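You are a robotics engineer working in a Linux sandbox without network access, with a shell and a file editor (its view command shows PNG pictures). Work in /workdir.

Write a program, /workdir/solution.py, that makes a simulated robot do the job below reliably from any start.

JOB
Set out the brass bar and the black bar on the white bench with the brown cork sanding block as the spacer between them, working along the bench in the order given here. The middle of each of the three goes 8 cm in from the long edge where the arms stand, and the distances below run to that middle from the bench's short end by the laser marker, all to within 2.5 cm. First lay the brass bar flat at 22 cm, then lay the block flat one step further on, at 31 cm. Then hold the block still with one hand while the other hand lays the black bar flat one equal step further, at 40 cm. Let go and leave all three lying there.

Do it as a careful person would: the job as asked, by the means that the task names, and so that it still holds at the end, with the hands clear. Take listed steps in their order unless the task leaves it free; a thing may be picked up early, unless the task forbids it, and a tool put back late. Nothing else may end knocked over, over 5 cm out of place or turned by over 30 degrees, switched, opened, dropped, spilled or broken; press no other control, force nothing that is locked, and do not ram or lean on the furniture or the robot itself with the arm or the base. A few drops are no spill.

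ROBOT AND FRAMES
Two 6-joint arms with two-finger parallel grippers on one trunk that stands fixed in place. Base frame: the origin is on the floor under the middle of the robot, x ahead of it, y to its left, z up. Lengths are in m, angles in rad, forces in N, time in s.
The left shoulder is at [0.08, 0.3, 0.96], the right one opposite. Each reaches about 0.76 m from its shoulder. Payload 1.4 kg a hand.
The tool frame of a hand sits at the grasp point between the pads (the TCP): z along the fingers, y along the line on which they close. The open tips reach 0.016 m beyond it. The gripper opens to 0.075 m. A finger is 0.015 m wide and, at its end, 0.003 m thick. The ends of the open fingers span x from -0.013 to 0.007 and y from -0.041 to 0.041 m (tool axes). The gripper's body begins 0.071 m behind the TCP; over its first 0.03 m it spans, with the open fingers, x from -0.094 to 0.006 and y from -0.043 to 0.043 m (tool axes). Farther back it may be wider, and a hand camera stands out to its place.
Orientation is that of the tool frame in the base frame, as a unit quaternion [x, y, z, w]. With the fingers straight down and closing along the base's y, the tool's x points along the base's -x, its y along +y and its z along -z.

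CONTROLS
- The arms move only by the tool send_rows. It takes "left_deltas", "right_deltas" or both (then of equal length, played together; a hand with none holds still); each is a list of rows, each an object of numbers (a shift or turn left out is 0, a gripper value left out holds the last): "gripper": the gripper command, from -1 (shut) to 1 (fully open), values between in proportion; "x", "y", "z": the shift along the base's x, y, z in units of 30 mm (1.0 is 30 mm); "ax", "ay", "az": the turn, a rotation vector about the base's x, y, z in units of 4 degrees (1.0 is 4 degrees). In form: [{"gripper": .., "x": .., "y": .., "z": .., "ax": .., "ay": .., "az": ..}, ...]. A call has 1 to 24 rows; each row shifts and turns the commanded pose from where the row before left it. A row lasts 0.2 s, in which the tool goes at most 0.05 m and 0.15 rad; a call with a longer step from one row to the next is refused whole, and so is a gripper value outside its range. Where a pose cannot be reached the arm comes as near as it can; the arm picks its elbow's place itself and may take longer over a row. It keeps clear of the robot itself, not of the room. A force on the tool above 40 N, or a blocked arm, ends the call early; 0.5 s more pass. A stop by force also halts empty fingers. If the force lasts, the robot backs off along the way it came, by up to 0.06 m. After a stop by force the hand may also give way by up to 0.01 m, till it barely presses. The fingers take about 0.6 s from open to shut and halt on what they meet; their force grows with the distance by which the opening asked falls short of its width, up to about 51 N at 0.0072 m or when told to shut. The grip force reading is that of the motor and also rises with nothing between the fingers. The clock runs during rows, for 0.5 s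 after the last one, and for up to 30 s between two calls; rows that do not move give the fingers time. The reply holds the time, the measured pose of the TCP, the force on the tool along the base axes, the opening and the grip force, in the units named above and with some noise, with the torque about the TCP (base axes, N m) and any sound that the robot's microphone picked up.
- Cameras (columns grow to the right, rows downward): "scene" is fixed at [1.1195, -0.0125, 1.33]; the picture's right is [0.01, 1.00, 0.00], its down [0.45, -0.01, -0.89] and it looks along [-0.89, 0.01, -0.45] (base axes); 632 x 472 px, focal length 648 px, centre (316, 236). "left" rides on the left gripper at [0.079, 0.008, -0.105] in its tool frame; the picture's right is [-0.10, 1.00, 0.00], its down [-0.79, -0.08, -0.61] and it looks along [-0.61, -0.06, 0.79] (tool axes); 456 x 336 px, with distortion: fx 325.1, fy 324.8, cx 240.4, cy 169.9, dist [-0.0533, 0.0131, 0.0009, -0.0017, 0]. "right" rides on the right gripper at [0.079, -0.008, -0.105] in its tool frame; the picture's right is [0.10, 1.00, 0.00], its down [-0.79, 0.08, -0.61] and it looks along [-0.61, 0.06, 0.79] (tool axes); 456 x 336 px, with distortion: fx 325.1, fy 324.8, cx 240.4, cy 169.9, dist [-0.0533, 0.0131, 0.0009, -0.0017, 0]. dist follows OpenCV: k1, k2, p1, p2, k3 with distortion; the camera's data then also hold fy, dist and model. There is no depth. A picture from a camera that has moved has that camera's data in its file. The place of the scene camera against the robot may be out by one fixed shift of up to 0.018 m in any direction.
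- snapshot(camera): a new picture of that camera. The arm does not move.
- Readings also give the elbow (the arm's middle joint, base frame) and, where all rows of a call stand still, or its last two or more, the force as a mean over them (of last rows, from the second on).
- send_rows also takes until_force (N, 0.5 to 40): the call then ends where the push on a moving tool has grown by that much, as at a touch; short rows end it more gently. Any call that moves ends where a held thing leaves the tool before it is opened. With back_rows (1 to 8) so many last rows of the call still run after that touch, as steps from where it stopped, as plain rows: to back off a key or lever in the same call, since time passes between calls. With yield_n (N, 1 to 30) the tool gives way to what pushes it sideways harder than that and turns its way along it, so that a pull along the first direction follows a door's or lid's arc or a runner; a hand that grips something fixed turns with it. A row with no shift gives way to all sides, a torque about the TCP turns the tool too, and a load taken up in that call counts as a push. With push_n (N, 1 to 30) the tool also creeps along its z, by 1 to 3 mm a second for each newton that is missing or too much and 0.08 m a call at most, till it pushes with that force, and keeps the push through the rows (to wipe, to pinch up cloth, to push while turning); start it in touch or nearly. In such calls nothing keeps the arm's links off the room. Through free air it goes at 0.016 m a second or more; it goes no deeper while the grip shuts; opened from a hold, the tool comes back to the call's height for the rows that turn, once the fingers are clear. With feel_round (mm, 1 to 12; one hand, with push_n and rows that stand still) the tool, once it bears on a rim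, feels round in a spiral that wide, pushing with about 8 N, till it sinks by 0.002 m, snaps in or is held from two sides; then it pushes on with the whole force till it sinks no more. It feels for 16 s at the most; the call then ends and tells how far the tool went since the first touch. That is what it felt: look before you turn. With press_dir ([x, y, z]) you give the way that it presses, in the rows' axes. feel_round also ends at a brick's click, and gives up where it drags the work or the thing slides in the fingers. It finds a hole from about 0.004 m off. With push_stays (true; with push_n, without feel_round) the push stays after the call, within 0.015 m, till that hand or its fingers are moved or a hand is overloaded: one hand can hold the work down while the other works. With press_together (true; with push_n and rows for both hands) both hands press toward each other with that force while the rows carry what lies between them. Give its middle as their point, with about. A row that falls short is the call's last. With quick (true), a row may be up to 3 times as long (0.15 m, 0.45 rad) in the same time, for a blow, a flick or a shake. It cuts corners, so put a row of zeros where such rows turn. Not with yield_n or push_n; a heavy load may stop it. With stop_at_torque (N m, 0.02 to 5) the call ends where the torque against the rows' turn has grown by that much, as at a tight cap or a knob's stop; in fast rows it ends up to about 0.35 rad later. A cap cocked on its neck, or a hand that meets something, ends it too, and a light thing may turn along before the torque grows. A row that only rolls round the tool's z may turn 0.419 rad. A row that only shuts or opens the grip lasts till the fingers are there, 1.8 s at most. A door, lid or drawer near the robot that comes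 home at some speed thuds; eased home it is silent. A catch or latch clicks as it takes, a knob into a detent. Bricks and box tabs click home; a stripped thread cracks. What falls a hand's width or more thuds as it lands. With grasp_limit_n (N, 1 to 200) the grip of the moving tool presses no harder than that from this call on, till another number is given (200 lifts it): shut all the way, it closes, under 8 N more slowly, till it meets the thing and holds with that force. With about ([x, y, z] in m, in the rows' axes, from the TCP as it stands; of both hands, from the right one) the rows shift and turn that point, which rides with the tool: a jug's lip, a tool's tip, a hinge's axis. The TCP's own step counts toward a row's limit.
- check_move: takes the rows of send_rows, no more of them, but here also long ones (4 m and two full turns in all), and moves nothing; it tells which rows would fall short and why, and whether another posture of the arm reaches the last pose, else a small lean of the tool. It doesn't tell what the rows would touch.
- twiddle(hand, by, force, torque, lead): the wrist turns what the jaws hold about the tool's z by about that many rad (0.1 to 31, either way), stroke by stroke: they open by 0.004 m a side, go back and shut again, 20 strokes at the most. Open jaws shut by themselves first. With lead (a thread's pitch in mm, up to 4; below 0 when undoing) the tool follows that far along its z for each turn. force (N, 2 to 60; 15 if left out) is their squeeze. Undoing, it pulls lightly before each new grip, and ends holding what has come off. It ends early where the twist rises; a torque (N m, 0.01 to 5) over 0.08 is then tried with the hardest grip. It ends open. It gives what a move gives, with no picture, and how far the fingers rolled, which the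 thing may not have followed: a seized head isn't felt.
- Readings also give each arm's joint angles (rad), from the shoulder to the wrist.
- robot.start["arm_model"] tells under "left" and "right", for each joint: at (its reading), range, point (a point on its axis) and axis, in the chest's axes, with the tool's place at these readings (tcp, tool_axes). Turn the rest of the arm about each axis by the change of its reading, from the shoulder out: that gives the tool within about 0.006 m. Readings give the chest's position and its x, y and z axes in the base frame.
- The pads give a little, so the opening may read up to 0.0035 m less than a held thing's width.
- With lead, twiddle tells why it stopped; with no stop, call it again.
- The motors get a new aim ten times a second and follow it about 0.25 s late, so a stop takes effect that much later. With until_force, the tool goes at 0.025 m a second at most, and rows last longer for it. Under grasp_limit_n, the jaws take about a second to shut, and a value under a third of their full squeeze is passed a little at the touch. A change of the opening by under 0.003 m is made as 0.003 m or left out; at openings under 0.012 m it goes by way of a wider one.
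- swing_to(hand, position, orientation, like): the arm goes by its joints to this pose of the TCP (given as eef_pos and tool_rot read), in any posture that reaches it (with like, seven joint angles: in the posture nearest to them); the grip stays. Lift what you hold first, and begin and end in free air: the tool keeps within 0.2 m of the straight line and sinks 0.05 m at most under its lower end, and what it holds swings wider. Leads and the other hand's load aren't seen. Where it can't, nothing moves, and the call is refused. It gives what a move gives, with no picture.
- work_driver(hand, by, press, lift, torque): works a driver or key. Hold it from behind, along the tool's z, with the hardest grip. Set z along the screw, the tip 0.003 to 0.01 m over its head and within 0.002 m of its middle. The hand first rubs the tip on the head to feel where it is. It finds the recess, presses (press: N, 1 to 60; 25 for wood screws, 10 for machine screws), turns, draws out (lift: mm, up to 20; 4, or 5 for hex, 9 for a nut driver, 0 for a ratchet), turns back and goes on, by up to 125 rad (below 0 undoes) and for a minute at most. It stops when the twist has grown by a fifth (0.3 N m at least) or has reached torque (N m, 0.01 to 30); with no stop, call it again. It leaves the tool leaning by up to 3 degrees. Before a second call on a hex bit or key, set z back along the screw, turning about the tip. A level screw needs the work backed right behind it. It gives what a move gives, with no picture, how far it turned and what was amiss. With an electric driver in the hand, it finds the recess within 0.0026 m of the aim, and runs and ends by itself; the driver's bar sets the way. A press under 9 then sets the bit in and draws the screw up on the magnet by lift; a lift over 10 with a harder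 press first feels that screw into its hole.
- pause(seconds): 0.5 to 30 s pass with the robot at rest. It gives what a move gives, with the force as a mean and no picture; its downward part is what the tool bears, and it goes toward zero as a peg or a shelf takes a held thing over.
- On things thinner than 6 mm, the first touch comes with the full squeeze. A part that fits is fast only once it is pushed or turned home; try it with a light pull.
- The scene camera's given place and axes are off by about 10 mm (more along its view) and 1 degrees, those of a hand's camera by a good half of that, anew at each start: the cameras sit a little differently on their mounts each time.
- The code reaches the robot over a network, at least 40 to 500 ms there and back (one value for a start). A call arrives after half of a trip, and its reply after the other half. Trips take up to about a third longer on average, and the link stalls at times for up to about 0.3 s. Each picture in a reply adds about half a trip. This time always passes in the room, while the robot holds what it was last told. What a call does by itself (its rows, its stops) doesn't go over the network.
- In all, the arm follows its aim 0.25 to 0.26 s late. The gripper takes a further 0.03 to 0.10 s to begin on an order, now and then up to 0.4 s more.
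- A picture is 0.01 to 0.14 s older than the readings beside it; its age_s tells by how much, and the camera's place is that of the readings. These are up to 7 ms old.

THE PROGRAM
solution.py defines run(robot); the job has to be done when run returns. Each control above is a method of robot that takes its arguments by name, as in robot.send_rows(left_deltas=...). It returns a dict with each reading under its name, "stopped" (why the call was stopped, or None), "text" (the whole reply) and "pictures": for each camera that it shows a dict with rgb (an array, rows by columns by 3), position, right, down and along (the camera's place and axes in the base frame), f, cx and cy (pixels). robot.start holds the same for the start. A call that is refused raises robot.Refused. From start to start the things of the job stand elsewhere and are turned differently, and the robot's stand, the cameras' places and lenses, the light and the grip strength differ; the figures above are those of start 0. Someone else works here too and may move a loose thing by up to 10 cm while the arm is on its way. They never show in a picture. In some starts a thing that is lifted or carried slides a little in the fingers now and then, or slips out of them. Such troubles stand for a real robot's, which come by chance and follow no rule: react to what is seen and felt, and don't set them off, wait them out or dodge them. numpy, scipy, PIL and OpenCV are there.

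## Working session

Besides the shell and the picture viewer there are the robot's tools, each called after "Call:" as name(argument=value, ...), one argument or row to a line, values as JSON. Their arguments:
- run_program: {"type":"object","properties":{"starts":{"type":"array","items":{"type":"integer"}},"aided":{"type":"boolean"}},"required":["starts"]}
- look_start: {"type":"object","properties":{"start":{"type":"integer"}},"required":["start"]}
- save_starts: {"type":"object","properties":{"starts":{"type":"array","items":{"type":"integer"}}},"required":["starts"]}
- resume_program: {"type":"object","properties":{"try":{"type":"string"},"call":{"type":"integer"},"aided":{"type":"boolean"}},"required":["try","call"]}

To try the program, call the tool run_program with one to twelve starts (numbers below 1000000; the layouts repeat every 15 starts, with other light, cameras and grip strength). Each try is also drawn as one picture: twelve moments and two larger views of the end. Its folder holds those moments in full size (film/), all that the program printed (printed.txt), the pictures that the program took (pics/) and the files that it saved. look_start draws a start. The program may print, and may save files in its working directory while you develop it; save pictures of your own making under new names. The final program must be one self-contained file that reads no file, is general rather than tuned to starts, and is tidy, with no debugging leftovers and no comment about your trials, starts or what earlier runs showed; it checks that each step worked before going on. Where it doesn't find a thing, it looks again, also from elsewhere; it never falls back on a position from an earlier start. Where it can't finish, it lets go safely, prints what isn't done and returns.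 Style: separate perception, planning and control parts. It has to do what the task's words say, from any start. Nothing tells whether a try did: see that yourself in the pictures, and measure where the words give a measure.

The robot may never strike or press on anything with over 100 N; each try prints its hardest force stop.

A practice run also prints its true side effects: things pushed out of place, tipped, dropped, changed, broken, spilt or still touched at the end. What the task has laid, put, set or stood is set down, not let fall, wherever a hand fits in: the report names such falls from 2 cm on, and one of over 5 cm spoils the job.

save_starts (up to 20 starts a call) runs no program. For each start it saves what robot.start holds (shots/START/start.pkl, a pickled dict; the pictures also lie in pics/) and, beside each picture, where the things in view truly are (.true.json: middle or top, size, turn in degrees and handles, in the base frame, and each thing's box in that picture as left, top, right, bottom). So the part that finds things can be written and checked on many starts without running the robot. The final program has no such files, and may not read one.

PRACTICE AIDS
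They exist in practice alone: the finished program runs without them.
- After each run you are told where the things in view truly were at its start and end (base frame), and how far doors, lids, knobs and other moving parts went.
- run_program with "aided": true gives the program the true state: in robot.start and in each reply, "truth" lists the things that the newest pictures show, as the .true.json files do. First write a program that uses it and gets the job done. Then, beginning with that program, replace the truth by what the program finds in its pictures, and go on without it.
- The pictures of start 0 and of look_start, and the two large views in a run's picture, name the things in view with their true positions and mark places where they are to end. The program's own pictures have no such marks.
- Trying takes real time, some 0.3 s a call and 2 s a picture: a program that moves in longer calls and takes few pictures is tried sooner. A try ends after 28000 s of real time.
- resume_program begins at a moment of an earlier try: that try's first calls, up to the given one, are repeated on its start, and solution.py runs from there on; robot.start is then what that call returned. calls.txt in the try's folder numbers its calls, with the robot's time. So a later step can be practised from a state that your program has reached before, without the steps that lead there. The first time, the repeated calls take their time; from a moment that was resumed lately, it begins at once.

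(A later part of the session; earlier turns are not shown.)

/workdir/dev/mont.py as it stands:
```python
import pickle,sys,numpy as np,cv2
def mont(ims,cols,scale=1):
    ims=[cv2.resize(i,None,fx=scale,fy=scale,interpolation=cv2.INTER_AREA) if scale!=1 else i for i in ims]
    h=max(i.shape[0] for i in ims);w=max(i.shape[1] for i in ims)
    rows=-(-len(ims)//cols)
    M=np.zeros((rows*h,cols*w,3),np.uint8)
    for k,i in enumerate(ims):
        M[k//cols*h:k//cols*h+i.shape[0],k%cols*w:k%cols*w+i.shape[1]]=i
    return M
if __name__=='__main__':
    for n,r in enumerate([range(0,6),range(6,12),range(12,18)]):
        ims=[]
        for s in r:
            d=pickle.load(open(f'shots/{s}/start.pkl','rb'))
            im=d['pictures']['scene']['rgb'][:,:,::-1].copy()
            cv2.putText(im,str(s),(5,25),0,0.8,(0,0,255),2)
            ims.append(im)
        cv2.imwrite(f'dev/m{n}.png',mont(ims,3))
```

```bash
cd /workdir; python3 -c "
import json,pickle
for s in range(20):
    d=pickle.load(open(f'shots/{s}/start.pkl','rb'))
    p=d['pictures']['scene']
    print(s,p['position'],p['along'],p['f'],d['left_eef_pos'],d['right_eef_pos'],d['left_tool_rot'],d['right_tool_rot'])
    seen={}
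    for c in ['scene','left','right']:
        t=json.load(open(f'shots/{s}/pics/000_{c}.true.json'))
        for th in t['things']: seen[th['name']]=th
    for th in seen.values():
        print('    ',th['name'],th.get('centre') or th.get('top') or th,th.get('size'),th.get('yaw'),th.get('foot_top_z'))
"
```

```text
0 [ 1.1195 -0.0125  1.33  ] [-0.8945  0.0125 -0.4469] 648.4 [0.306, 0.3023, 0.8855] [0.3071, -0.3006, 0.8846] [0.001, 1.0, 0.002, 0.002] [0.001, 1.0, 0.002, 0.004]
     brass bar [0.509, 0.174, 0.878] [0.013, 0.07, 0.006] -90.0 [0.875, 0.881]
     sanding block [0.577, 0.1, 0.89] [0.11, 0.062, 0.03] 0.0 [0.875, 0.905]
     black aluminium bar [0.542, -0.143, 0.878] [0.013, 0.07, 0.006] -90.0 [0.875, 0.881]
     bench brush [0.642, -0.32, 0.914] [0.284, 0.036, 0.078] -87.0 [0.875, 0.953]
     sponge [0.73, -0.22, 0.891] None None None
1 [0.8262 0.6215 1.2114] [-0.5588 -0.7646 -0.321 ] 631.7 [0.3062, 0.3003, 0.8851] [0.3069, -0.3008, 0.8845] [0.001, 1.0, -0.003, 0.002] [-0.001, 1.0, 0.001, 0.003]
     brass bar [0.562, 0.239, 0.878] [0.013, 0.07, 0.006] -90.0 [0.875, 0.881]
     sanding block [0.578, 0.126, 0.89] [0.11, 0.062, 0.03] 0.0 [0.875, 0.905]
     black aluminium bar [0.531, -0.077, 0.878] [0.013, 0.07, 0.006] -90.0 [0.875, 0.881]
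     bench brush [0.642, -0.27, 0.914] [0.284, 0.036, 0.078] -87.0 [0.875, 0.953]
     index card [0.68, -0.51, 0.876] [0.127, 0.076, 0.002] -88.0 [0.875, 0.877]
     sponge [0.73, -0.17, 0.891] None None None
2 [ 0.8596 -0.5892  1.2351] [-0.5762  0.7625 -0.2943] 648.4 [0.3066, 0.2998, 0.8851] [0.3066, -0.3002, 0.8845] [0.004, 1.0, 0.003, 0.003] [0.0, 1.0, 0.003, 0.002]
     brass bar [0.525, 0.226, 0.878] [0.013, 0.07, 0.006] -90.0 [0.875, 0.881]
     sanding block [0.573, 0.122, 0.89] [0.11, 0.062, 0.03] 0.0 [0.875, 0.905]
     black aluminium bar [0.504, -0.105, 0.878] [0.013, 0.07, 0.006] -90.0 [0.875, 0.881]
     bench brush [0.642, -0.27, 0.914] [0.284, 0.036, 0.078] -87.0 [0.875, 0.953]
     sponge [0.73, -0.17, 0.891] None None None
3 [0.8613 0.5885 1.2809] [-0.5927 -0.6827 -0.4273] 642.7 [0.3066, 0.3018, 0.8851] [0.3069, -0.3023, 0.8849] [0.001, 1.0, 0.002, 0.003] [0.0, 1.0, -0.003, 0.003]
     brass bar [0.541, 0.266, 0.878] [0.013, 0.07, 0.006] -90.0 [0.875, 0.881]
     sanding block [0.6, 0.189, 0.89] [0.11, 0.062, 0.03] 0.0 [0.875, 0.905]
     black aluminium bar [0.561, -0.189, 0.878] [0.013, 0.07, 0.006] -90.0 [0.875, 0.881]
     bench brush [0.642, -0.22, 0.914] [0.284, 0.036, 0.078] -87.0 [0.875, 0.953]
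4 [1.0929 0.1753 1.3389] [-0.8703 -0.1561 -0.467 ] 648.4 [0.3063, 0.2996, 0.8843] [0.3063, -0.2981, 0.8842] [0.001, 1.0, -0.004, 0.002] [-0.004, 1.0, 0.003, 0.002]
     brass bar [0.536, 0.267, 0.878] [0.013, 0.07, 0.006] -90.0 [0.875, 0.881]
     sanding block [0.573, 0.167, 0.89] [0.11, 0.062, 0.03] 0.0 [0.875, 0.905]
     black aluminium bar [0.523, -0.063, 0.878] [0.013, 0.07, 0.006] -90.0 [0.875, 0.881]
     bench brush [0.642, -0.22, 0.914] [0.284, 0.036, 0.078] -87.0 [0.875, 0.953]
5 [1.1101 0.3995 1.2221] [-0.8514 -0.4313 -0.2987] 648.4 [0.3061, 0.2988, 0.8847] [0.3064, -0.2974, 0.8844] [0.005, 1.0, -0.001, 0.002] [-0.005, 1.0, 0.005, 0.002]
     brass bar [0.557, 0.241, 0.878] [0.013, 0.07, 0.006] -90.0 [0.875, 0.881]
     sanding block [0.631, 0.126, 0.89] [0.11, 0.062, 0.03] 0.0 [0.875, 0.905]
     black aluminium bar [0.557, -0.145, 0.878] [0.013, 0.07, 0.006] -90.0 [0.875, 0.881]
     bench brush [0.692, -0.27, 0.914] [0.284, 0.036, 0.078] -87.0 [0.875, 0.953]
6 [ 0.7372 -0.7859  1.2489] [-0.5143  0.8059 -0.2933] 626.7 [0.3058, 0.3009, 1.0329] [0.2367, -0.4631, 1.0345] [0.003, 1.0, 0.004, 0.001] [0.002, 1.0, -0.004, 0.0]
     brass bar [0.532, 0.225, 0.878] [0.013, 0.07, 0.006] -90.0 [0.875, 0.881]
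     white bench top [0.65, -0.29, 0.875] [1.23, 0.69] -90.0 None
     sanding block [0.557, 0.117, 0.89] [0.11, 0.062, 0.03] 0.0 [0.875, 0.905]
     black aluminium bar [0.514, -0.213, 0.878] [0.013, 0.07, 0.006] -90.0 [0.875, 0.881]
     bench brush [0.592, -0.27, 0.914] [0.284, 0.036, 0.078] -87.0 [0.875, 0.953]
     index card [0.63, -0.51, 0.876] [0.127, 0.076, 0.002] -88.0 [0.875, 0.877]
7 [1.135  0.1486 1.296 ] [-0.8912 -0.1993 -0.4074] 648.4 [0.3041, 0.3003, 0.8891] [0.3068, -0.2999, 0.8843] [0.004, 1.0, 0.004, -0.004] [-0.004, 1.0, -0.003, 0.003]
     brass bar [0.553, 0.237, 0.878] [0.013, 0.07, 0.006] -90.0 [0.875, 0.881]
     sanding block [0.576, 0.14, 0.89] [0.11, 0.062, 0.03] 0.0 [0.875, 0.905]
     black aluminium bar [0.531, -0.288, 0.878] [0.013, 0.07, 0.006] -90.0 [0.875, 0.881]
     bench brush [0.642, -0.27, 0.914] [0.284, 0.036, 0.078] -87.0 [0.875, 0.953]
     sponge [0.73, -0.17, 0.891] None None None
8 [1.0739 0.246  1.3306] [-0.8404 -0.3023 -0.4497] 648.4 [0.3076, 0.3002, 0.8854] [0.3068, -0.3022, 0.8847] [0.003, 1.0, 0.003, 0.005] [0.0, 1.0, -0.003, 0.003]
     brass bar [0.506, 0.217, 0.878] [0.013, 0.07, 0.006] -90.0 [0.875, 0.881]
     sanding block [0.555, 0.144, 0.89] [0.11, 0.062, 0.03] 0.0 [0.875, 0.905]
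     black aluminium bar [0.522, -0.274, 0.878] [0.013, 0.07, 0.006] -90.0 [0.875, 0.881]
     bench brush [0.642, -0.27, 0.914] [0.284, 0.036, 0.078] -87.0 [0.875, 0.953]
     sponge [0.73, -0.17, 0.891] None None None
9 [1.1634 0.0555 1.2042] [-0.9604 -0.1141 -0.2544] 638.2 [0.3035, 0.3002, 1.0308] [0.2363, -0.4633, 1.0342] [0.005, 1.0, 0.004, -0.007] [0.003, 1.0, -0.006, -0.002]
     brass bar [0.524, 0.22, 0.878] [0.013, 0.07, 0.006] -90.0 [0.875, 0.881]
     white bench top [0.65, -0.29, 0.875] [1.23, 0.69] -90.0 None
     sanding block [0.552, 0.137, 0.89] [0.11, 0.062, 0.03] 0.0 [0.875, 0.905]
     black aluminium bar [0.508, -0.111, 0.878] [0.013, 0.07, 0.006] -90.0 [0.875, 0.881]
     bench brush [0.592, -0.27, 0.914] [0.284, 0.036, 0.078] -87.0 [0.875, 0.953]
     index card [0.63, -0.51, 0.876] [0.127, 0.076, 0.002] -88.0 [0.875, 0.877]
10 [ 0.9467 -0.4813  1.331 ] [-0.6697  0.5872 -0.4547] 648.4 [0.3064, 0.3025, 0.885] [0.3061, -0.3004, 0.8845] [0.0, 1.0, 0.004, 0.003] [0.0, 1.0, 0.003, 0.001]
     brass bar [0.516, 0.292, 0.878] [0.013, 0.07, 0.006] -90.0 [0.875, 0.881]
     sanding block [0.594, 0.184, 0.89] [0.11, 0.062, 0.03] 0.0 [0.875, 0.905]
     black aluminium bar [0.541, -0.186, 0.878] [0.013, 0.07, 0.006] -90.0 [0.875, 0.881]
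     bench brush [0.642, -0.22, 0.914] [0.284, 0.036, 0.078] -87.0 [0.875, 0.953]
11 [ 1.0719 -0.4359  1.1731] [-0.8197  0.5264 -0.2258] 648.4 [0.306, 0.2999, 0.8851] [0.3063, -0.3, 0.8843] [0.004, 1.0, 0.003, 0.002] [0.0, 1.0, 0.003, 0.002]
     brass bar [0.531, 0.296, 0.878] [0.013, 0.07, 0.006] -90.0 [0.875, 0.881]
     sanding block [0.589, 0.186, 0.89] [0.11, 0.062, 0.03] 0.0 [0.875, 0.905]
     black aluminium bar [0.533, -0.214, 0.878] [0.013, 0.07, 0.006] -90.0 [0.875, 0.881]
     bench brush [0.692, -0.22, 0.914] [0.284, 0.036, 0.078] -87.0 [0.875, 0.953]
12 [0.9    0.6028 1.2866] [-0.5825 -0.6888 -0.4316] 646.5 [0.3064, 0.2978, 0.8849] [0.306, -0.3023, 0.8845] [0.004, 1.0, -0.004, 0.003] [0.0, 1.0, -0.003, 0.001]
     brass bar [0.583, 0.273, 0.878] [0.013, 0.07, 0.006] -90.0 [0.875, 0.881]
     sanding block [0.633, 0.182, 0.89] [0.11, 0.062, 0.03] 0.0 [0.875, 0.905]
     black aluminium bar [0.595, -0.183, 0.878] [0.013, 0.07, 0.006] -90.0 [0.875, 0.881]
     bench brush [0.692, -0.22, 0.914] [0.284, 0.036, 0.078] -87.0 [0.875, 0.953]
13 [ 0.9404 -0.5682  1.2024] [-0.8134  0.5347 -0.2288] 581.5 [0.306, 0.3023, 1.0332] [0.2368, -0.4595, 1.0336] [0.001, 1.0, 0.003, 0.003] [0.003, 1.0, 0.005, 0.0]
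     brass bar [0.414, 0.248, 0.878] [0.013, 0.07, 0.006] -90.0 [0.875, 0.881]
     sanding block [0.439, 0.123, 0.89] [0.11, 0.062, 0.03] 0.0 [0.875, 0.905]
     black aluminium bar [0.407, -0.142, 0.878] [0.013, 0.07, 0.006] -90.0 [0.875, 0.881]
     bench brush [0.592, -0.27, 0.914] [0.284, 0.036, 0.078] -87.0 [0.875, 0.953]
     index card [0.63, -0.51, 0.876] [0.127, 0.076, 0.002] -88.0 [0.875, 0.877]
14 [1.1426 0.1202 1.3203] [-0.8879 -0.1172 -0.4449] 648.4 [0.3028, 0.2983, 0.8922] [0.307, -0.2982, 0.8845] [0.005, 1.0, -0.003, -0.004] [-0.004, 1.0, 0.003, 0.004]
     brass bar [0.573, 0.214, 0.878] [0.013, 0.07, 0.006] -90.0 [0.875, 0.881]
     sanding block [0.625, 0.114, 0.89] [0.11, 0.062, 0.03] 0.0 [0.875, 0.905]
     black aluminium bar [0.591, -0.102, 0.878] [0.013, 0.07, 0.006] -90.0 [0.875, 0.881]
     bench brush [0.642, -0.27, 0.914] [0.284, 0.036, 0.078] -87.0 [0.875, 0.953]
     sponge [0.73, -0.17, 0.891] None None None
15 [1.1097 0.1937 1.2887] [-0.8973 -0.1954 -0.3959] 648.4 [0.3051, 0.3026, 0.8851] [0.3074, -0.3007, 0.8845] [0.001, 1.0, 0.002, 0.0] [0.001, 1.0, 0.002, 0.004]
     brass bar [0.509, 0.174, 0.878] [0.013, 0.07, 0.006] -90.0 [0.875, 0.881]
     sanding block [0.577, 0.1, 0.89] [0.11, 0.062, 0.03] 0.0 [0.875, 0.905]
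     black aluminium bar [0.542, -0.143, 0.878] [0.013, 0.07, 0.006] -90.0 [0.875, 0.881]
     bench brush [0.642, -0.32, 0.914] [0.284, 0.036, 0.078] -87.0 [0.875, 0.953]
     sponge [0.73, -0.22, 0.891] None None None
16 [1.0875 0.2076 1.3314] [-0.8703 -0.1625 -0.4649] 648.4 [0.3061, 0.2997, 0.8852] [0.3066, -0.3001, 0.8844] [0.005, 1.0, 0.002, 0.002] [-0.004, 1.0, -0.003, 0.003]
     brass bar [0.562, 0.239, 0.878] [0.013, 0.07, 0.006] -90.0 [0.875, 0.881]
     sanding block [0.578, 0.126, 0.89] [0.11, 0.062, 0.03] 0.0 [0.875, 0.905]
     black aluminium bar [0.531, -0.077, 0.878] [0.013, 0.07, 0.006] -90.0 [0.875, 0.881]
     bench brush [0.642, -0.27, 0.914] [0.284, 0.036, 0.078] -87.0 [0.875, 0.953]
     sponge [0.73, -0.17, 0.891] None None None
17 [0.9539 0.4666 1.3086] [-0.7378 -0.5073 -0.4453] 648.4 [0.3055, 0.3005, 0.8844] [0.3062, -0.2998, 0.8842] [0.0, 1.0, -0.004, 0.0] [-0.004, 1.0, -0.003, 0.002]
     brass bar [0.525, 0.226, 0.878] [0.013, 0.07, 0.006] -90.0 [0.875, 0.881]
     sanding block [0.573, 0.122, 0.89] [0.11, 0.062, 0.03] 0.0 [0.875, 0.905]
     black aluminium bar [0.504, -0.105, 0.878] [0.013, 0.07, 0.006] -90.0 [0.875, 0.881]
     bench brush [0.642, -0.27, 0.914] [0.284, 0.036, 0.078] -87.0 [0.875, 0.953]
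18 [0.8895 0.5348 1.3413] [-0.6114 -0.6077 -0.5069] 635.0 [0.3065, 0.3001, 0.885] [0.3066, -0.3001, 0.8844] [0.001, 1.0, -0.003, 0.003] [0.0, 1.0, 0.004, 0.003]
     brass bar [0.541, 0.266, 0.878] [0.013, 0.07, 0.006] -90.0 [0.875, 0.881]
     sanding block [0.6, 0.189, 0.89] [0.11, 0.062, 0.03] 0.0 [0.875, 0.905]
     black aluminium bar [0.561, -0.189, 0.878] [0.013, 0.07, 0.006] -90.0 [0.875, 0.881]
     bench brush [0.642, -0.22, 0.914] [0.284, 0.036, 0.078] -87.0 [0.875, 0.953]
19 [1.0976 0.3182 1.1687] [-0.9165 -0.3314 -0.224 ] 648.4 [0.3054, 0.3021, 0.8841] [0.3064, -0.3019, 0.8841] [0.0, 1.0, 0.003, 0.0] [-0.001, 1.0, -0.003, 0.002]
     brass bar [0.536, 0.267, 0.878] [0.013, 0.07, 0.006] -90.0 [0.875, 0.881]
     sanding block [0.573, 0.167, 0.89] [0.11, 0.062, 0.03] 0.0 [0.875, 0.905]
     black aluminium bar [0.523, -0.063, 0.878] [0.013, 0.07, 0.006] -90.0 [0.875, 0.881]
     bench brush [0.642, -0.22, 0.914] [0.284, 0.036, 0.078] -87.0 [0.875, 0.953]
```

Call:
look_start(
  start=13,
)

```text
time_s: 0.0
left_eef_pos: [0.306, 0.3023, 1.0332]
left_tool_rot: [0.001, 1.0, 0.003, 0.003]
left_wrist_force: [0.3, 0.0, 1.0]
left_wrist_torque: [-0.04, 0.0, 0.0]
left_gripper_width: 0.075
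left_finger_force: 0.0
left_joint angles: [-0.005, 0.084, 0.0, 1.525, 1.529, 1.576, -0.005]
left_elbow: [0.1021, 0.3002, 1.223]
right_eef_pos: [0.2368, -0.4595, 1.0336]
right_tool_rot: [0.003, 1.0, 0.005, 0.0]
right_wrist_force: [-0.3, -0.2, 0.0]
right_wrist_torque: [-0.02, -0.01, -0.02]
right_gripper_width: 0.075
right_finger_force: 0.1
right_joint angles: [-0.632, 0.026, 0.0, 1.585, 1.538, 1.562, -0.627]
right_elbow: [0.082, -0.316, 1.2241]
chest position: [0.0, -0.0001, 0.96]
chest axes: [[1.0, 0.0, 0.0], [0.0, 1.0, 0.0], [0.0, 0.0, 1.0]]
pictures: runs/003_start13/pics/000_scene.png, runs/003_start13/pics/000_right.png, runs/003_start13/pics/000_left.png
```

```bash
cd /workdir; python3 -c "
import sys; sys.path.insert(0,'dev')
from mont import *
ims=[]
for s in [1,3,6,9,13,14]:
    d=pickle.load(open(f'shots/{s}/start.pkl','rb'))
    for c in ['left','right']:
        im=d['pictures'][c]['rgb'][:,:,::-1].copy()
        cv2.putText(im,str(s)+c,(5,25),0,0.8,(0,0,255),2)
        ims.append(im)
cv2.imwrite('dev/m3.png',mont(ims,4))
"; ls runs; python3 -c "import cv2,scipy,numpy;print(cv2.__version__,scipy.__version__,numpy.__version__)"; pip list 2>/dev/null | head -40
```

```text
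002_start1
003_start13
4.12.0 1.16.1 2.3.5
```

View /workdir/runs/003_start13/pics/000_scene.png

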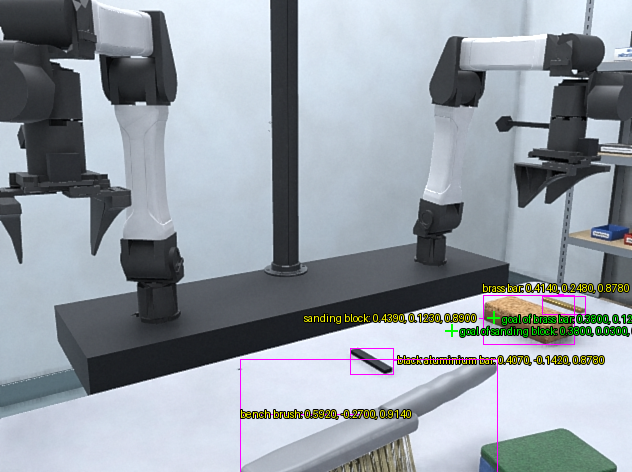

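View /workdir/dev/m3.png

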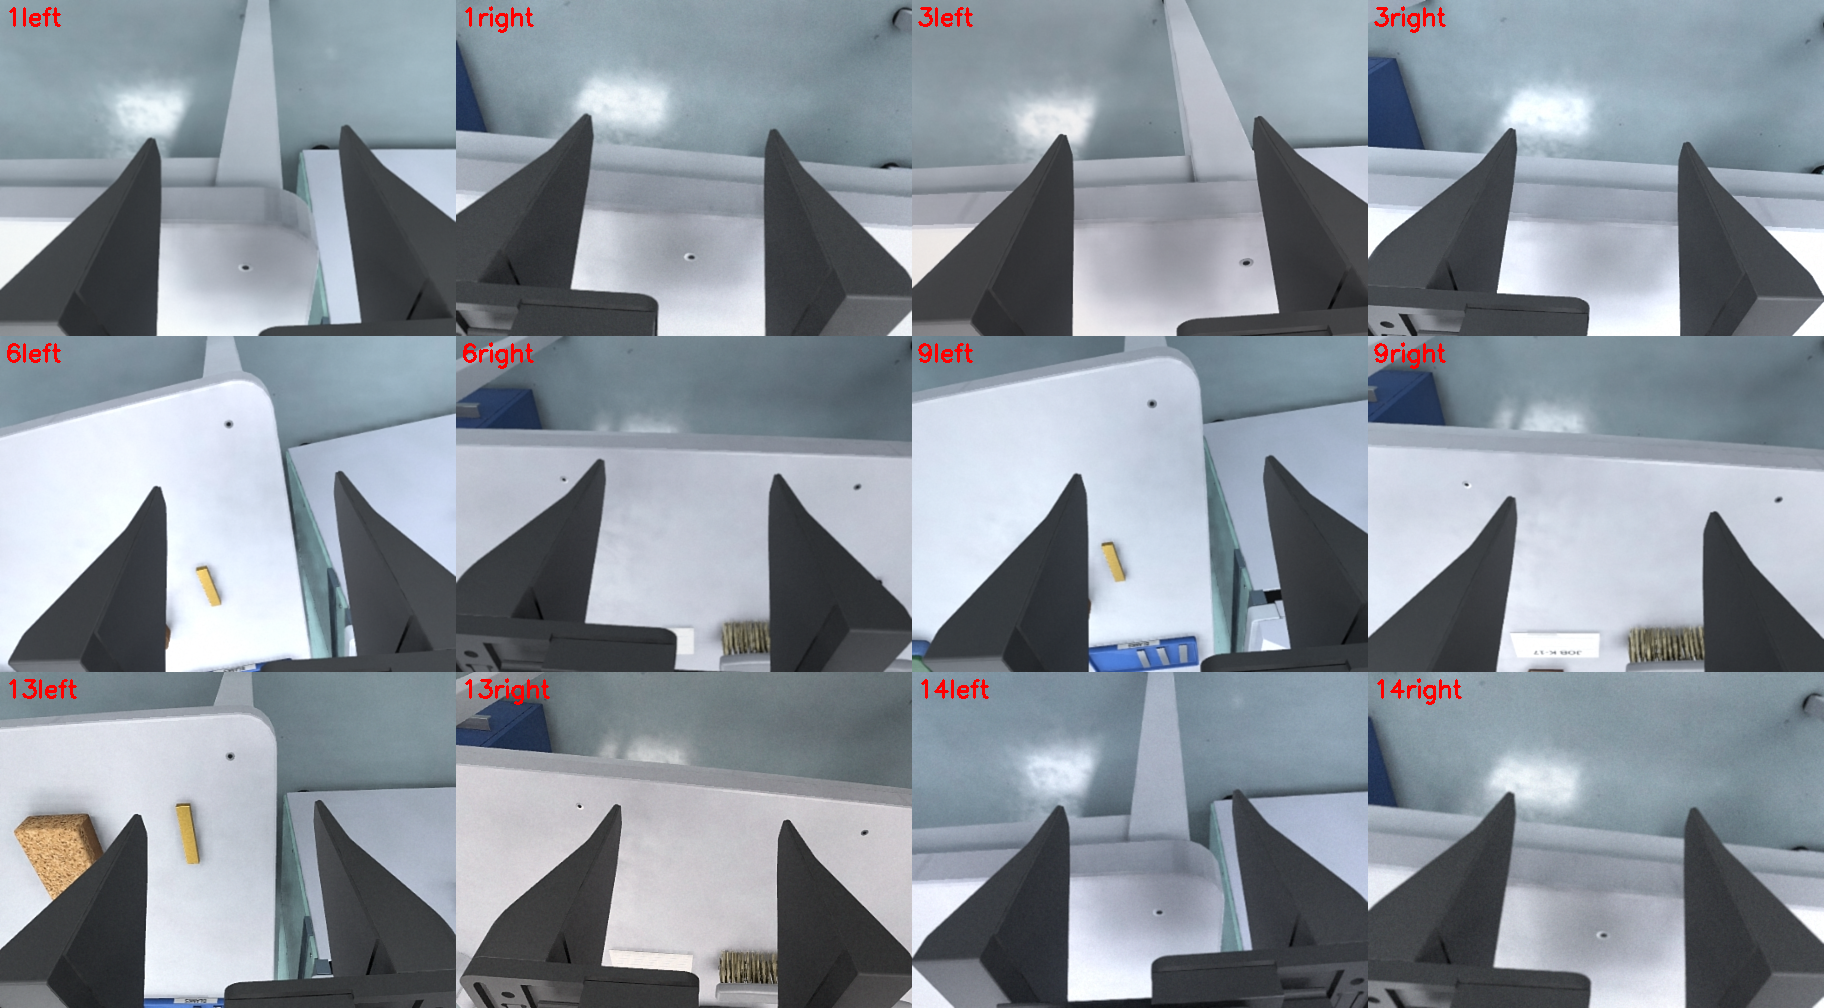

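```bash
cd /workdir; cat > dev/kin.py <<'E'
import numpy as np
from scipy.spatial.transform import Rotation as Rot
def rv(v): return Rot.from_rotvec(v).as_matrix()
class Kin:
    def __init__(s,m,chest=(0,0,0.96)):
        k=[i for i in range(7) if np.any(m['axis'][i])]
        s.k=k
        s.at=np.array(m['at'])[k]; s.rng=np.array(m['range'])[k]
        s.pt=np.array(m['point'])[k]+chest; s.ax=np.array(m['axis'],float)[k]; s.ax/=np.linalg.norm(s.ax,axis=1)[:,None]
        s.p0=np.array(m['tcp'])+chest
        U,_,V=np.linalg.svd(np.array(m['tool_axes']).T); s.R0=U@V
    def fk(s,q,full=False):
        R=np.eye(3);t=np.zeros(3);P=[];A=[]
        for i in range(6):
            P.append(R@s.pt[i]+t);A.append(R@s.ax[i])
            r=rv(s.ax[i]*(q[i]-s.at[i]))
            t=t+R@(s.pt[i]-r@s.pt[i]);R=R@r
        if full: return R@s.p0+t,R@s.R0,np.array(P),np.array(A)
        return R@s.p0+t,R@s.R0
    def ik(s,p,R,q=None):
        q=s.at.copy() if q is None else q.copy()
        for it in range(100):
            pp,RR,P,A=s.fk(q,True)
            e=np.r_[p-pp,0.2*Rot.from_matrix(R@RR.T).as_rotvec()]
            if np.linalg.norm(e)<1e-5:break
            J=np.vstack([np.cross(A,pp-P).T,0.2*A.T])
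            d=J.T@np.linalg.solve(J@J.T+1e-4*np.eye(6),e)
            d*=min(1,0.3/np.abs(d).max())
            q=np.clip(q+d,s.rng[:,0],s.rng[:,1])
        return q,np.linalg.norm(e)
DOWN=np.diag([-1.,1,-1])
def tool(yaw=0,pitch=0,roll=0):
    return rv([0,0,np.radians(yaw)])@rv([0,-np.radians(pitch),0])@rv([np.radians(roll),0,0])@DOWN
E
cat > dev/t1.py <<'E'
import pickle,sys;sys.path.insert(0,'dev')
from kin import *
np.set_printoptions(precision=3,suppress=True,linewidth=150)
d=pickle.load(open('shots/0/start.pkl','rb'))
K=Kin(d['arm_model']['left'])
e=pickle.load(open('shots/6/start.pkl','rb'))
print(K.fk(np.array(e['left_joint angles'])[K.k]),e['left_eef_pos'])
for z in [0.89,0.95,1.0,1.05]:
  for pitch in [-20,0,15,30,45]:
    out=[]
    for y in [0.3,0.2,0.1,0.0,-0.1]:
        best=None
        for x in np.arange(0.3,0.8,0.01):
            q,er=K.ik(np.array([x,y,z]),tool(0,pitch))
            if er<1e-3 and q[2]>0.4: best=round(x,2)
        out.append(best and float(best))
    print(z,pitch,out)
# camera mount in tool frame
for s in range(20):
    d=pickle.load(open(f'shots/{s}/start.pkl','rb'))
    for h in ['left']:
        R=Rot.from_quat(d[h+'_tool_rot']).as_matrix();p=np.array(d[h+'_eef_pos']);c=d['pictures'][h]
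        print(s,h,R.T@(c['position']-p),R.T@c['right'],R.T@c['along'],c['f'],c['cx'],c['cy'],c['rgb'].shape)
E
python3 dev/t1.py
```

```text
(array([0.306, 0.301, 1.033]), array([[-1.   ,  0.006,  0.002],
       [ 0.006,  1.   ,  0.009],
       [-0.002,  0.009, -1.   ]])) [0.3058, 0.3009, 1.0329]
0.89 -20 [0.4, 0.39, 0.36, 0.31, None]
0.89 0 [0.51, 0.5, 0.47, 0.41, 0.32]
0.89 15 [0.58, 0.57, 0.54, 0.48, 0.38]
0.89 30 [0.65, 0.64, 0.61, 0.55, 0.45]
0.89 45 [0.71, 0.7, 0.67, 0.62, 0.53]
0.95 -20 [0.32, 0.31, None, None, None]
0.95 0 [0.47, 0.46, 0.43, 0.36, None]
0.95 15 [0.55, 0.54, 0.51, 0.45, 0.33]
0.95 30 [0.62, 0.61, 0.58, 0.52, 0.41]
0.95 45 [0.69, 0.68, 0.65, 0.59, 0.5]
1.0 -20 [None, None, None, None, None]
1.0 0 [0.41, 0.4, 0.36, None, None]
1.0 15 [0.52, 0.51, 0.47, 0.4, None]
1.0 30 [0.59, 0.58, 0.55, 0.48, 0.36]
1.0 45 [0.67, 0.66, 0.63, 0.56, 0.45]
1.05 -20 [None, None, None, None, None]
1.05 0 [None, None, None, None, None]
1.05 15 [0.47, 0.45, 0.4, None, None]
1.05 30 [0.56, 0.55, 0.51, 0.43, None]
1.05 45 [0.64, 0.63, 0.59, 0.52, 0.39]
0 left [ 0.078  0.008 -0.104] [-0.095  0.996 -0.001] [-0.608 -0.058  0.792] 325.1 240.4 169.9 (336, 456, 3)
1 left [ 0.079  0.008 -0.104] [-0.096  0.995 -0.   ] [-0.608 -0.058  0.792] 325.1 240.4 169.9 (336, 456, 3)
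2 left [ 0.074  0.007 -0.097] [-0.1    0.995  0.003] [-0.607 -0.063  0.792] 325.1 240.4 169.9 (336, 456, 3)
3 left [ 0.08   0.008 -0.104] [-0.097  0.995 -0.002] [-0.61  -0.058  0.79 ] 325.1 240.4 169.9 (336, 456, 3)
4 left [ 0.08   0.008 -0.103] [-0.097  0.995 -0.   ] [-0.609 -0.059  0.791] 325.1 240.4 169.9 (336, 456, 3)
5 left [ 0.079  0.007 -0.104] [-0.095  0.995 -0.002] [-0.609 -0.057  0.791] 325.1 240.4 169.9 (336, 456, 3)
6 left [ 0.079  0.007 -0.104] [-0.1    0.995 -0.001] [-0.609 -0.06   0.791] 325.1 240.4 169.9 (336, 456, 3)
7 left [ 0.08   0.007 -0.103] [-0.098  0.995  0.002] [-0.612 -0.062  0.788] 325.1 240.4 169.9 (336, 456, 3)
8 left [ 0.079  0.009 -0.104] [-0.099  0.995  0.002] [-0.609 -0.062  0.791] 325.1 240.4 169.9 (336, 456, 3)
9 left [ 0.079  0.007 -0.103] [-0.097  0.995  0.   ] [-0.61 -0.06  0.79] 325.1 240.4 169.9 (336, 456, 3)
10 left [ 0.078  0.008 -0.102] [-0.098  0.995  0.   ] [-0.608 -0.06   0.792] 325.1 240.4 169.9 (336, 456, 3)
11 left [ 0.079  0.008 -0.104] [-0.098  0.995  0.   ] [-0.609 -0.06   0.79 ] 325.1 240.4 169.9 (336, 456, 3)
12 left [ 0.079  0.007 -0.104] [-0.099  0.995  0.002] [-0.608 -0.062  0.791] 325.1 240.4 169.9 (336, 456, 3)
13 left [ 0.079  0.007 -0.103] [-0.097  0.995  0.001] [-0.61 -0.06  0.79] 325.1 240.4 169.9 (336, 456, 3)
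14 left [ 0.079  0.008 -0.104] [-0.097  0.995 -0.002] [-0.61  -0.058  0.79 ] 325.1 240.4 169.9 (336, 456, 3)
15 left [ 0.077  0.007 -0.1  ] [-0.095  0.995  0.   ] [-0.608 -0.058  0.792] 325.1 240.4 169.9 (336, 456, 3)
16 left [ 0.079  0.008 -0.103] [-0.098  0.995  0.001] [-0.608 -0.061  0.791] 325.1 240.4 169.9 (336, 456, 3)
17 left [ 0.08   0.007 -0.103] [-0.097  0.995 -0.002] [-0.611 -0.058  0.789] 325.1 240.4 169.9 (336, 456, 3)
18 left [ 0.079  0.008 -0.104] [-0.097  0.995 -0.001] [-0.607 -0.058  0.793] 325.1 240.4 169.9 (336, 456, 3)
19 left [ 0.08   0.008 -0.104] [-0.098  0.995 -0.   ] [-0.608 -0.06   0.792] 325.1 240.4 169.9 (336, 456, 3)
```

```bash
cd /workdir; cat > dev/base.py <<'E'
import pickle, time
class Log:
    def __init__(s,robot):
        s.r=robot;s.log=[('start',{},robot.start)];s.last=robot.start
        s.cmd={h:s.pose(h) for h in('left','right')}
    def pose(s,h):
        return np.array(s.last[h+'_eef_pos']),Rot.from_quat(s.last[h+'_tool_rot']).as_matrix()
    def call(s,name,**k):
        t=time.time()
        o=getattr(s.r,name)(**k)
        s.log.append((name,k,{a:(dict((c,dict(p)) for c,p in b.items()) if a=='pictures' else b) for a,b in dict(o).items()}))
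        if 'left_eef_pos' in o: s.last=o
        return o
    def rows(s,h,p,R,step=0.03,ang=0.1,grip=None,n=None):
        p0,R0=s.cmd[h];d=np.array(p)-p0;w=Rot.from_matrix(R@R0.T).as_rotvec()
        n=n or max(1,int(np.ceil(max(np.linalg.norm(d)/step,np.linalg.norm(w)/ang))))
        r=dict(zip('x y z ax ay az'.split(),map(float,np.r_[d/n/0.03,np.degrees(w)/n/4])))
        if grip is not None:r['gripper']=grip
        s.cmd[h]=(np.array(p,float),R)
        return [dict(r) for _ in range(n)]
    def move(s,h,p,R,step=0.03,grip=None,still=0,**k):
        rows=s.rows(h,p,R,step,grip=grip)+[{}]*still
        for i in range(0,len(rows),24):
            o=s.call('send_rows',**{h+'_deltas':rows[i:i+24]},**k)
            if o['stopped']:break
        s.rep(h,o);return o
    def rep(s,h,o):
        p,R=s.pose(h);c,Rc=s.cmd[h]
        print(f"{len(s.log)-1} t={o['time_s']} {h} cmd {c.round(4)} err {(1000*(p-c)).round(1)} rot {np.degrees(Rot.from_matrix(R@Rc.T).as_rotvec()).round(1)} F {o[h+'_wrist_force']} T {o[h+'_wrist_torque']} w {o[h+'_gripper_width']} g {o[h+'_finger_force']} stop {o['stopped']} pics {list(o.get('pictures',{}))}")
    def save(s):
        pickle.dump(s.log,open('log.pkl','wb'))
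E
cat > dev/e1.py <<'E'
def run(robot):
    L=Log(robot)
    try:
        for h,sg in(('left',1),('right',-1)):
            p,R=L.cmd[h]
            o=L.move(h,[p[0],p[1],1.0],tool(0,0))
            print(o['text'])
            for x,y,z,yaw,pitch in [(0.35,0.25,1.02,0,0),(0.35,0.15,1.02,0,0),(0.35,0.15,1.02,-30,0),(0.35,0.15,1.02,30,0),(0.42,0.12,1.0,0,15),(0.45,0.05,0.98,0,30),(0.5,0.15,0.99,0,25),(0.5,0.15,0.99,40,25),(0.42,0.2,0.97,0,0)]:
                L.move(h,[x,y*sg,z],tool(yaw*sg,pitch))
            for g in (0.5,0,-0.5,-1,0):
                o=L.call('send_rows',**{h+'_deltas':[{'gripper':g}]});L.rep(h,o)
            o=L.move(h,[0.42,0.2*sg,0.92],tool(0,15))
            o=L.call('pause',seconds=0.5);L.rep(h,o)
            o=L.move(h,[0.42,0.2*sg,0.87],tool(0,15),step=0.005,until_force=6)
            print(o['text'])
            o=L.call('pause',seconds=0.5);L.rep(h,o)
            o=L.call('send_rows',**{h+'_deltas':[{}]});L.rep(h,o)
            o=L.call('send_rows',**{h+'_deltas':[{'z':1}]});L.rep(h,o)
            o=L.call('snapshot',camera=h);print(o['text'],list(o))
            o=L.call('check_move',**{h+'_deltas':[{'x':10}]});print(o['text'],list(o))
            o=L.call('send_rows',**{h+'_deltas':[{'z':1}]*3});L.rep(h,o)
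    finally:
        L.save()
E
cat dev/kin.py dev/base.py dev/e1.py > solution.py
```

```text
(no output)
```

Call:
run_program(
  starts=[5],
  aided=true,
)

```text
start 5: the program ran to its end; ended at 68 s after 48 calls; force stops 0; side effects: none; picture: runs/004_start5/film.png
truly, at the start (base frame, m): brass bar middle [0.557, 0.241, 0.878], turned -90.0 degrees; sanding block middle [0.631, 0.126, 0.89], turned 0.0 degrees; black aluminium bar middle [0.557, -0.145, 0.878], turned -90.0 degrees; bench brush middle [0.692, -0.27, 0.914], turned -87.0 degrees
truly, at the end (base frame, m): brass bar middle [0.557, 0.241, 0.878], turned -90.0 degrees; sanding block middle [0.631, 0.126, 0.89], turned 0.0 degrees; black aluminium bar middle [0.557, -0.145, 0.878], turned -90.0 degrees; bench brush middle [0.692, -0.27, 0.914], turned -87.0 degrees; sponge middle [0.78, -0.17, 0.891]
2   0.92] err [-0.3 -8.5 -3.5] rot [0.2 0.6 0.4] F [4.7, 1.8, 2.4] T [0.02, 0.07, 0.0] w 0.0379 g 0.0 stop None pics []
41 t=60.8 right cmd [ 0.42 -0.2   0.92] err [-0.5 -8.4 -3.6] rot [0.2 0.6 0.4] F [4.3, 0.4, 0.8] T [0.05, 0.02, 0.08] w 0.0379 g 0.0 stop None pics []
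42 t=63.5 right cmd [ 0.42 -0.2   0.87] err [-0.3 -8.8 21.2] rot [ 0.4 -0.2  0.3] F [2.5, 0.7, 0.6] T [0.01, 0.07, -0.06] w 0.0379 g 0.1 stop stopped in row 10 (right hand): the force on the tool changed by as much as was asked; the commanded pose now lies on the row's line, as far along as the tool got pics []
time_s: 63.5
left_eef_pos: [0.4192, 0.2086, 1.0122]
left_tool_rot: [0.002, 0.991, -0.003, 0.131]
left_wrist_force: [-2.4, 1.0, -0.6]
left_wrist_torque: [0.0, -0.02, -0.03]
left_gripper_width: 0.0379
left_finger_force: 0.0
left_joint angles: [0.248, 0.318, 0.0, 1.312, 1.253, 1.628, 0.236]
left_elbow: [0.159, 0.275, 1.2108]
right_eef_pos: [0.4197, -0.2088, 0.8912]
right_tool_rot: [-0.002, 0.991, 0.004, 0.132]
right_wrist_force: [2.5, 0.7, 0.6]
right_wrist_torque: [0.01, 0.07, -0.06]
right_gripper_width: 0.0379
right_finger_force: 0.1
right_joint angles: [0.244, 0.344, 0.0, 1.765, 0.773, 1.625, 0.234]
right_elbow: [0.166, -0.274, 1.2079]
right joints allow a turn about the tool's z of: [1.745, -2.443]
chest position: [0.0001, 0.0001, 0.9598]
chest axes: [[1.0, 0.0, 0.0], [0.0, 1.0, 0.0], [0.0, 0.0, 1.0]]
stopped in row 10 (right hand): the force on the tool changed by as much as was asked; the commanded pose now lies on the row's line, as far along as the tool got
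43 t=64.6 right cmd [ 0.42 -0.2   0.87] err [-0.4 -8.4 21.2] rot [ 0.4 -0.2  0.4] F [1.5, -0.4, 0.1] T [0.06, 0.03, 0.05] w 0.0379 g 0.1 stop None pics []
44 t=65.5 right cmd [ 0.42 -0.2   0.87] err [-0.4 -8.3 21.2] rot [ 0.4 -0.2  0.4] F [0.1, -1.0, -0.3] T [0.04, 0.07, 0.02] w 0.0379 g 0.1 stop None pics []
45 t=66.4 right cmd [ 0.42 -0.2   0.87] err [-3.  -9.4 42.8] rot [0.2 0.6 0.4] F [0.0, -0.4, -2.4] T [0.06, -0.03, 0.01] w 0.0379 g 0.0 stop None pics []
taken ['stopped', 'text', 'taken', 'truth', 'pictures']
right hand would fall short: row 1 (row 1: the arm can't take that pose from this posture; short by 0.154 m and 0.0 rad; no clear posture reaches the last pose from here) ['stopped', 'text', 'right hand would fall short', 'truth', 'pictures']
48 t=68.2 right cmd [ 0.42 -0.2   0.87] err [-1.000e-01 -8.600e+00  1.365e+02] rot [ 0.4 -0.1  0.4] F [-3.3, -1.3, -3.0] T [0.07, -0.07, 0.07] w 0.0379 g 0.1 stop None pics []
```

```bash
cd /workdir; ls runs/004_start5 runs/004_start5/pics; grep -E '^[0-9]+ t=' runs/004_start5/printed.txt | cut -c1-190; cat runs/004_start5/calls.txt | head -5
```

```text
runs/004_start5:
calls.txt
film
film.png
log.pkl
pics
printed.txt
solution.py

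runs/004_start5/pics:
000_left.json
000_left.png
000_right.json
000_right.png
000_scene.json
000_scene.png
027_left.json
027_left.png
057_right.json
057_right.png
1 t=1.4 left cmd [0.3061 0.2988 1.    ] err [-0.2  0.2 -5. ] rot [ 0.   0.8 -0.3] F [-2.9, -0.4, -2.8] T [-0.04, -0.05, -0.06] w 0.0749 g 0.1 stop None pics []
2 t=2.7 left cmd [0.35 0.25 1.02] err [-0.8  0.  -0.3] rot [-0.2 -0.1  0. ] F [-7.9, 2.2, -4.7] T [-0.06, -0.07, -0.07] w 0.0749 g 0.0 stop None pics []
3 t=4.2 left cmd [0.35 0.15 1.02] err [-0.7  6.  -1.8] rot [-0.6 -0.5 -0.1] F [4.3, -1.5, 1.9] T [-0.04, 0.07, -0.03] w 0.0749 g 0.2 stop None pics []
4 t=6.0 left cmd [0.35 0.15 1.02] err [-2.   9.9 -2. ] rot [-0.4 -0.5  0.5] F [-5.4, 3.9, -3.6] T [-0.05, -0.03, 0.07] w 0.0749 g 0.1 stop None pics []
5 t=8.9 left cmd [0.35 0.15 1.02] err [ 0.1  7.1 -4.6] rot [ 0.1  0.1 -0.6] F [7.8, -3.9, 4.0] T [0.0, 0.07, -0.07] w 0.0749 g 0.1 stop None pics []
6 t=10.8 left cmd [0.42 0.12 1.  ] err [-3.6  9.3  0.4] rot [-0.5  0.1  0.5] F [-4.4, 3.4, -1.6] T [-0.04, 0.07, 0.0] w 0.0749 g 0.0 stop None pics []
7 t=12.1 left cmd [0.45 0.05 0.98] err [-0.3  8.2  3.2] rot [-0.6 -0.4 -0.4] F [3.9, -2.5, 3.4] T [-0.02, 0.07, -0.07] w 0.0749 g 0.0 stop None pics []
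8 t=13.6 left cmd [0.5  0.15 0.99] err [-1.8  6.9  2.6] rot [-0.2 -0.8  0.3] F [-8.0, 2.6, -4.3] T [0.03, -0.08, 0.1] w 0.0749 g 0.1 stop None pics []
9 t=15.6 left cmd [0.5  0.15 0.99] err [-1.2  9.7  0.8] rot [-0.2 -0.4 -0.1] F [-11.5, 4.8, -5.7] T [-0.08, 0.01, 0.0] w 0.0749 g 0.0 stop None pics []
10 t=18.1 left cmd [0.42 0.2  0.97] err [ 1.8  7.7 -3.3] rot [ 0.  -0.5 -0.1] F [8.5, -2.1, 2.4] T [0.04, -0.01, 0.01] w 0.0749 g 0.0 stop None pics []
11 t=19.2 left cmd [0.42 0.2  0.97] err [ 0.3  8.2 -4.9] rot [ 0.1  0.  -0.1] F [6.5, -1.3, 1.7] T [0.03, 0.0, -0.02] w 0.0559 g 0.1 stop None pics []
12 t=20.3 left cmd [0.42 0.2  0.97] err [ 0.2  8.1 -4.9] rot [ 0.   0.  -0.1] F [4.3, -2.0, 0.7] T [0.04, -0.06, 0.0] w 0.0379 g 0.0 stop None pics []
13 t=21.5 left cmd [0.42 0.2  0.97] err [ 0.1  8.  -4.9] rot [-0.1  0.  -0.1] F [3.8, -2.3, 1.7] T [0.07, 0.0, 0.05] w 0.019 g 0.0 stop None pics []
14 t=22.6 left cmd [0.42 0.2  0.97] err [-1.   8.4 -4.2] rot [ 0.   0.3 -0.1] F [2.4, -0.7, -0.6] T [-0.02, -0.01, -0.01] w 0.0 g 42.2 stop None pics []
15 t=23.8 left cmd [0.42 0.2  0.97] err [-0.8  8.4 -4.2] rot [ 0.   0.2 -0.1] F [2.7, -0.4, 1.7] T [0.02, 0.01, 0.02] w 0.0379 g 0.1 stop None pics []
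16 t=25.1 left cmd [0.42 0.2  0.92] err [-0.5  9.3 -4.2] rot [-0.2  0.3 -0.1] F [7.5, -1.1, 1.0] T [-0.02, 0.1, -0.06] w 0.0379 g 0.0 stop None pics []
17 t=26.3 left cmd [0.42 0.2  0.92] err [-0.6  9.3 -4.5] rot [-0.2  0.4 -0.1] F [5.1, -0.5, 0.8] T [-0.02, 0.02, -0.05] w 0.0379 g 0.0 stop None pics []
18 t=28.8 left cmd [0.42 0.2  0.87] err [ 0.8  8.6 23.3] rot [-0.4 -0.7 -0.2] F [1.0, -0.1, 1.1] T [0.01, 0.09, -0.03] w 0.0379 g 0.1 stop stopped in row 9 (left hand): the force on the tool
19 t=30.0 left cmd [0.42 0.2  0.87] err [-1.2  9.2 23.2] rot [-0.3 -0.2 -0.2] F [-1.9, 0.0, -1.0] T [-0.03, -0.03, 0.01] w 0.0379 g 0.0 stop None pics []
20 t=30.8 left cmd [0.42 0.2  0.87] err [-1.2  9.2 23.2] rot [-0.3 -0.2 -0.2] F [-1.2, 1.5, -0.2] T [-0.03, -0.01, -0.01] w 0.0379 g 0.0 stop None pics []
21 t=31.7 left cmd [0.42 0.2  0.87] err [-3.4  9.7 45. ] rot [ 0.   1.  -0.2] F [-2.6, 0.4, -2.8] T [-0.02, -0.09, -0.02] w 0.0379 g 0.1 stop None pics []
24 t=33.5 left cmd [0.42 0.2  0.87] err [ -1.1   9.3 140.7] rot [-0.2  0.1 -0.1] F [-7.2, 2.6, -5.3] T [0.0, -0.06, -0.06] w 0.0379 g 0.0 stop None pics []
25 t=35.0 right cmd [ 0.3064 -0.2974  1.    ] err [-2.4 -0.4 -4.7] rot [0.5 0.8 0.3] F [-1.8, 1.7, -3.1] T [0.04, -0.06, -0.04] w 0.0749 g 0.2 stop None pics []
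26 t=36.2 right cmd [ 0.35 -0.25  1.02] err [-2.6 -0.2 -0.4] rot [ 0.5 -0.2  0.2] F [-5.9, -1.5, -3.1] T [0.08, -0.06, 0.04] w 0.0749 g 0.1 stop None pics []
27 t=37.7 right cmd [ 0.35 -0.15  1.02] err [-1.9 -7.7 -1.9] rot [ 0.8 -0.1  0.2] F [-5.0, -2.6, -2.7] T [0.09, 0.04, 0.03] w 0.0749 g 0.1 stop None pics []
28 t=39.6 right cmd [ 0.35 -0.15  1.02] err [ -1.9 -10.4  -1.8] rot [ 0.4 -0.6 -0.5] F [-0.4, -0.8, 0.8] T [0.03, 0.04, -0.01] w 0.0749 g 0.1 stop None pics []
29 t=42.5 right cmd [ 0.35 -0.15  1.02] err [ 0.  -6.8 -3.5] rot [-0.2  0.2  0.7] F [5.2, 2.2, 2.0] T [-0.03, 0.01, 0.07] w 0.0749 g 0.1 stop None pics []
30 t=44.4 right cmd [ 0.42 -0.12  1.  ] err [-1.8 -9.   0.2] rot [ 0.3 -0.3 -0.3] F [3.3, 0.2, 1.7] T [0.07, 0.1, -0.05] w 0.0749 g 0.1 stop None pics []
31 t=45.8 right cmd [ 0.45 -0.05  0.98] err [-1.6 -8.9  3.3] rot [ 0.6 -0.4  0.4] F [-5.1, -4.7, -1.8] T [0.05, 0.03, 0.09] w 0.0749 g 0.1 stop None pics []
32 t=47.4 right cmd [ 0.5  -0.15  0.99] err [-1.2 -8.8  0.7] rot [ 0.2 -0.7  0.2] F [-9.5, -2.9, -4.0] T [-0.01, -0.08, -0.11] w 0.0749 g 0.0 stop None pics []
33 t=49.6 right cmd [ 0.5  -0.15  0.99] err [-1.2 -9.3  0.2] rot [ 0.2 -0.5  0.5] F [-9.0, -5.3, -5.0] T [0.07, -0.01, 0.05] w 0.0749 g 0.0 stop None pics []
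34 t=52.1 right cmd [ 0.42 -0.2   0.97] err [ 1.3 -8.  -3.6] rot [-0.2 -0.3  0.1] F [7.4, 2.5, 2.1] T [-0.04, -0.06, -0.03] w 0.0749 g 0.0 stop None pics []
35 t=53.2 right cmd [ 0.42 -0.2   0.97] err [ 0.6 -8.2 -3.8] rot [-0.2 -0.2  0. ] F [3.3, 1.1, 0.3] T [-0.01, -0.03, -0.03] w 0.0559 g 0.1 stop None pics []
36 t=54.3 right cmd [ 0.42 -0.2   0.97] err [ 0.1 -8.3 -3.7] rot [-0.2  0.   0. ] F [1.0, 2.4, 0.3] T [-0.04, -0.04, -0.04] w 0.0379 g 0.1 stop None pics []
37 t=55.4 right cmd [ 0.42 -0.2   0.97] err [ 0.  -8.2 -4.6] rot [-0.2 -0.1  0. ] F [5.1, 1.1, 1.0] T [-0.06, 0.0, -0.02] w 0.019 g 0.1 stop None pics []
38 t=56.4 right cmd [ 0.42 -0.2   0.97] err [-0.1 -8.  -4.6] rot [0. 0. 0.] F [4.0, 1.6, 0.3] T [-0.08, -0.01, -0.08] w 0.0 g 42.1 stop None pics []
39 t=58.4 right cmd [ 0.42 -0.2   0.97] err [-0.3 -7.3 -4.7] rot [0.  0.  0.1] F [0.1, -0.2, 0.8] T [-0.01, -0.01, -0.01] w 0.0379 g 0.0 stop None pics []
40 t=59.6 right cmd [ 0.42 -0.2   0.92] err [-0.3 -8.5 -3.5] rot [0.2 0.6 0.4] F [4.7, 1.8, 2.4] T [0.02, 0.07, 0.0] w 0.0379 g 0.0 stop None pics []
41 t=60.8 right cmd [ 0.42 -0.2   0.92] err [-0.5 -8.4 -3.6] rot [0.2 0.6 0.4] F [4.3, 0.4, 0.8] T [0.05, 0.02, 0.08] w 0.0379 g 0.0 stop None pics []
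42 t=63.5 right cmd [ 0.42 -0.2   0.87] err [-0.3 -8.8 21.2] rot [ 0.4 -0.2  0.3] F [2.5, 0.7, 0.6] T [0.01, 0.07, -0.06] w 0.0379 g 0.1 stop stopped in row 10 (right hand): the force on the
43 t=64.6 right cmd [ 0.42 -0.2   0.87] err [-0.4 -8.4 21.2] rot [ 0.4 -0.2  0.4] F [1.5, -0.4, 0.1] T [0.06, 0.03, 0.05] w 0.0379 g 0.1 stop None pics []
44 t=65.5 right cmd [ 0.42 -0.2   0.87] err [-0.4 -8.3 21.2] rot [ 0.4 -0.2  0.4] F [0.1, -1.0, -0.3] T [0.04, 0.07, 0.02] w 0.0379 g 0.1 stop None pics []
45 t=66.4 right cmd [ 0.42 -0.2   0.87] err [-3.  -9.4 42.8] rot [0.2 0.6 0.4] F [0.0, -0.4, -2.4] T [0.06, -0.03, 0.01] w 0.0379 g 0.0 stop None pics []
48 t=68.2 right cmd [ 0.42 -0.2   0.87] err [-1.000e-01 -8.600e+00  1.365e+02] rot [ 0.4 -0.1  0.4] F [-3.3, -1.3, -3.0] T [0.07, -0.07, 0.07] w 0.0379 g 0.1 stop None pics []
1 1.4 s send_rows
2 2.7 s send_rows
3 4.2 s send_rows
4 6.0 s send_rows
5 8.9 s send_rows
```

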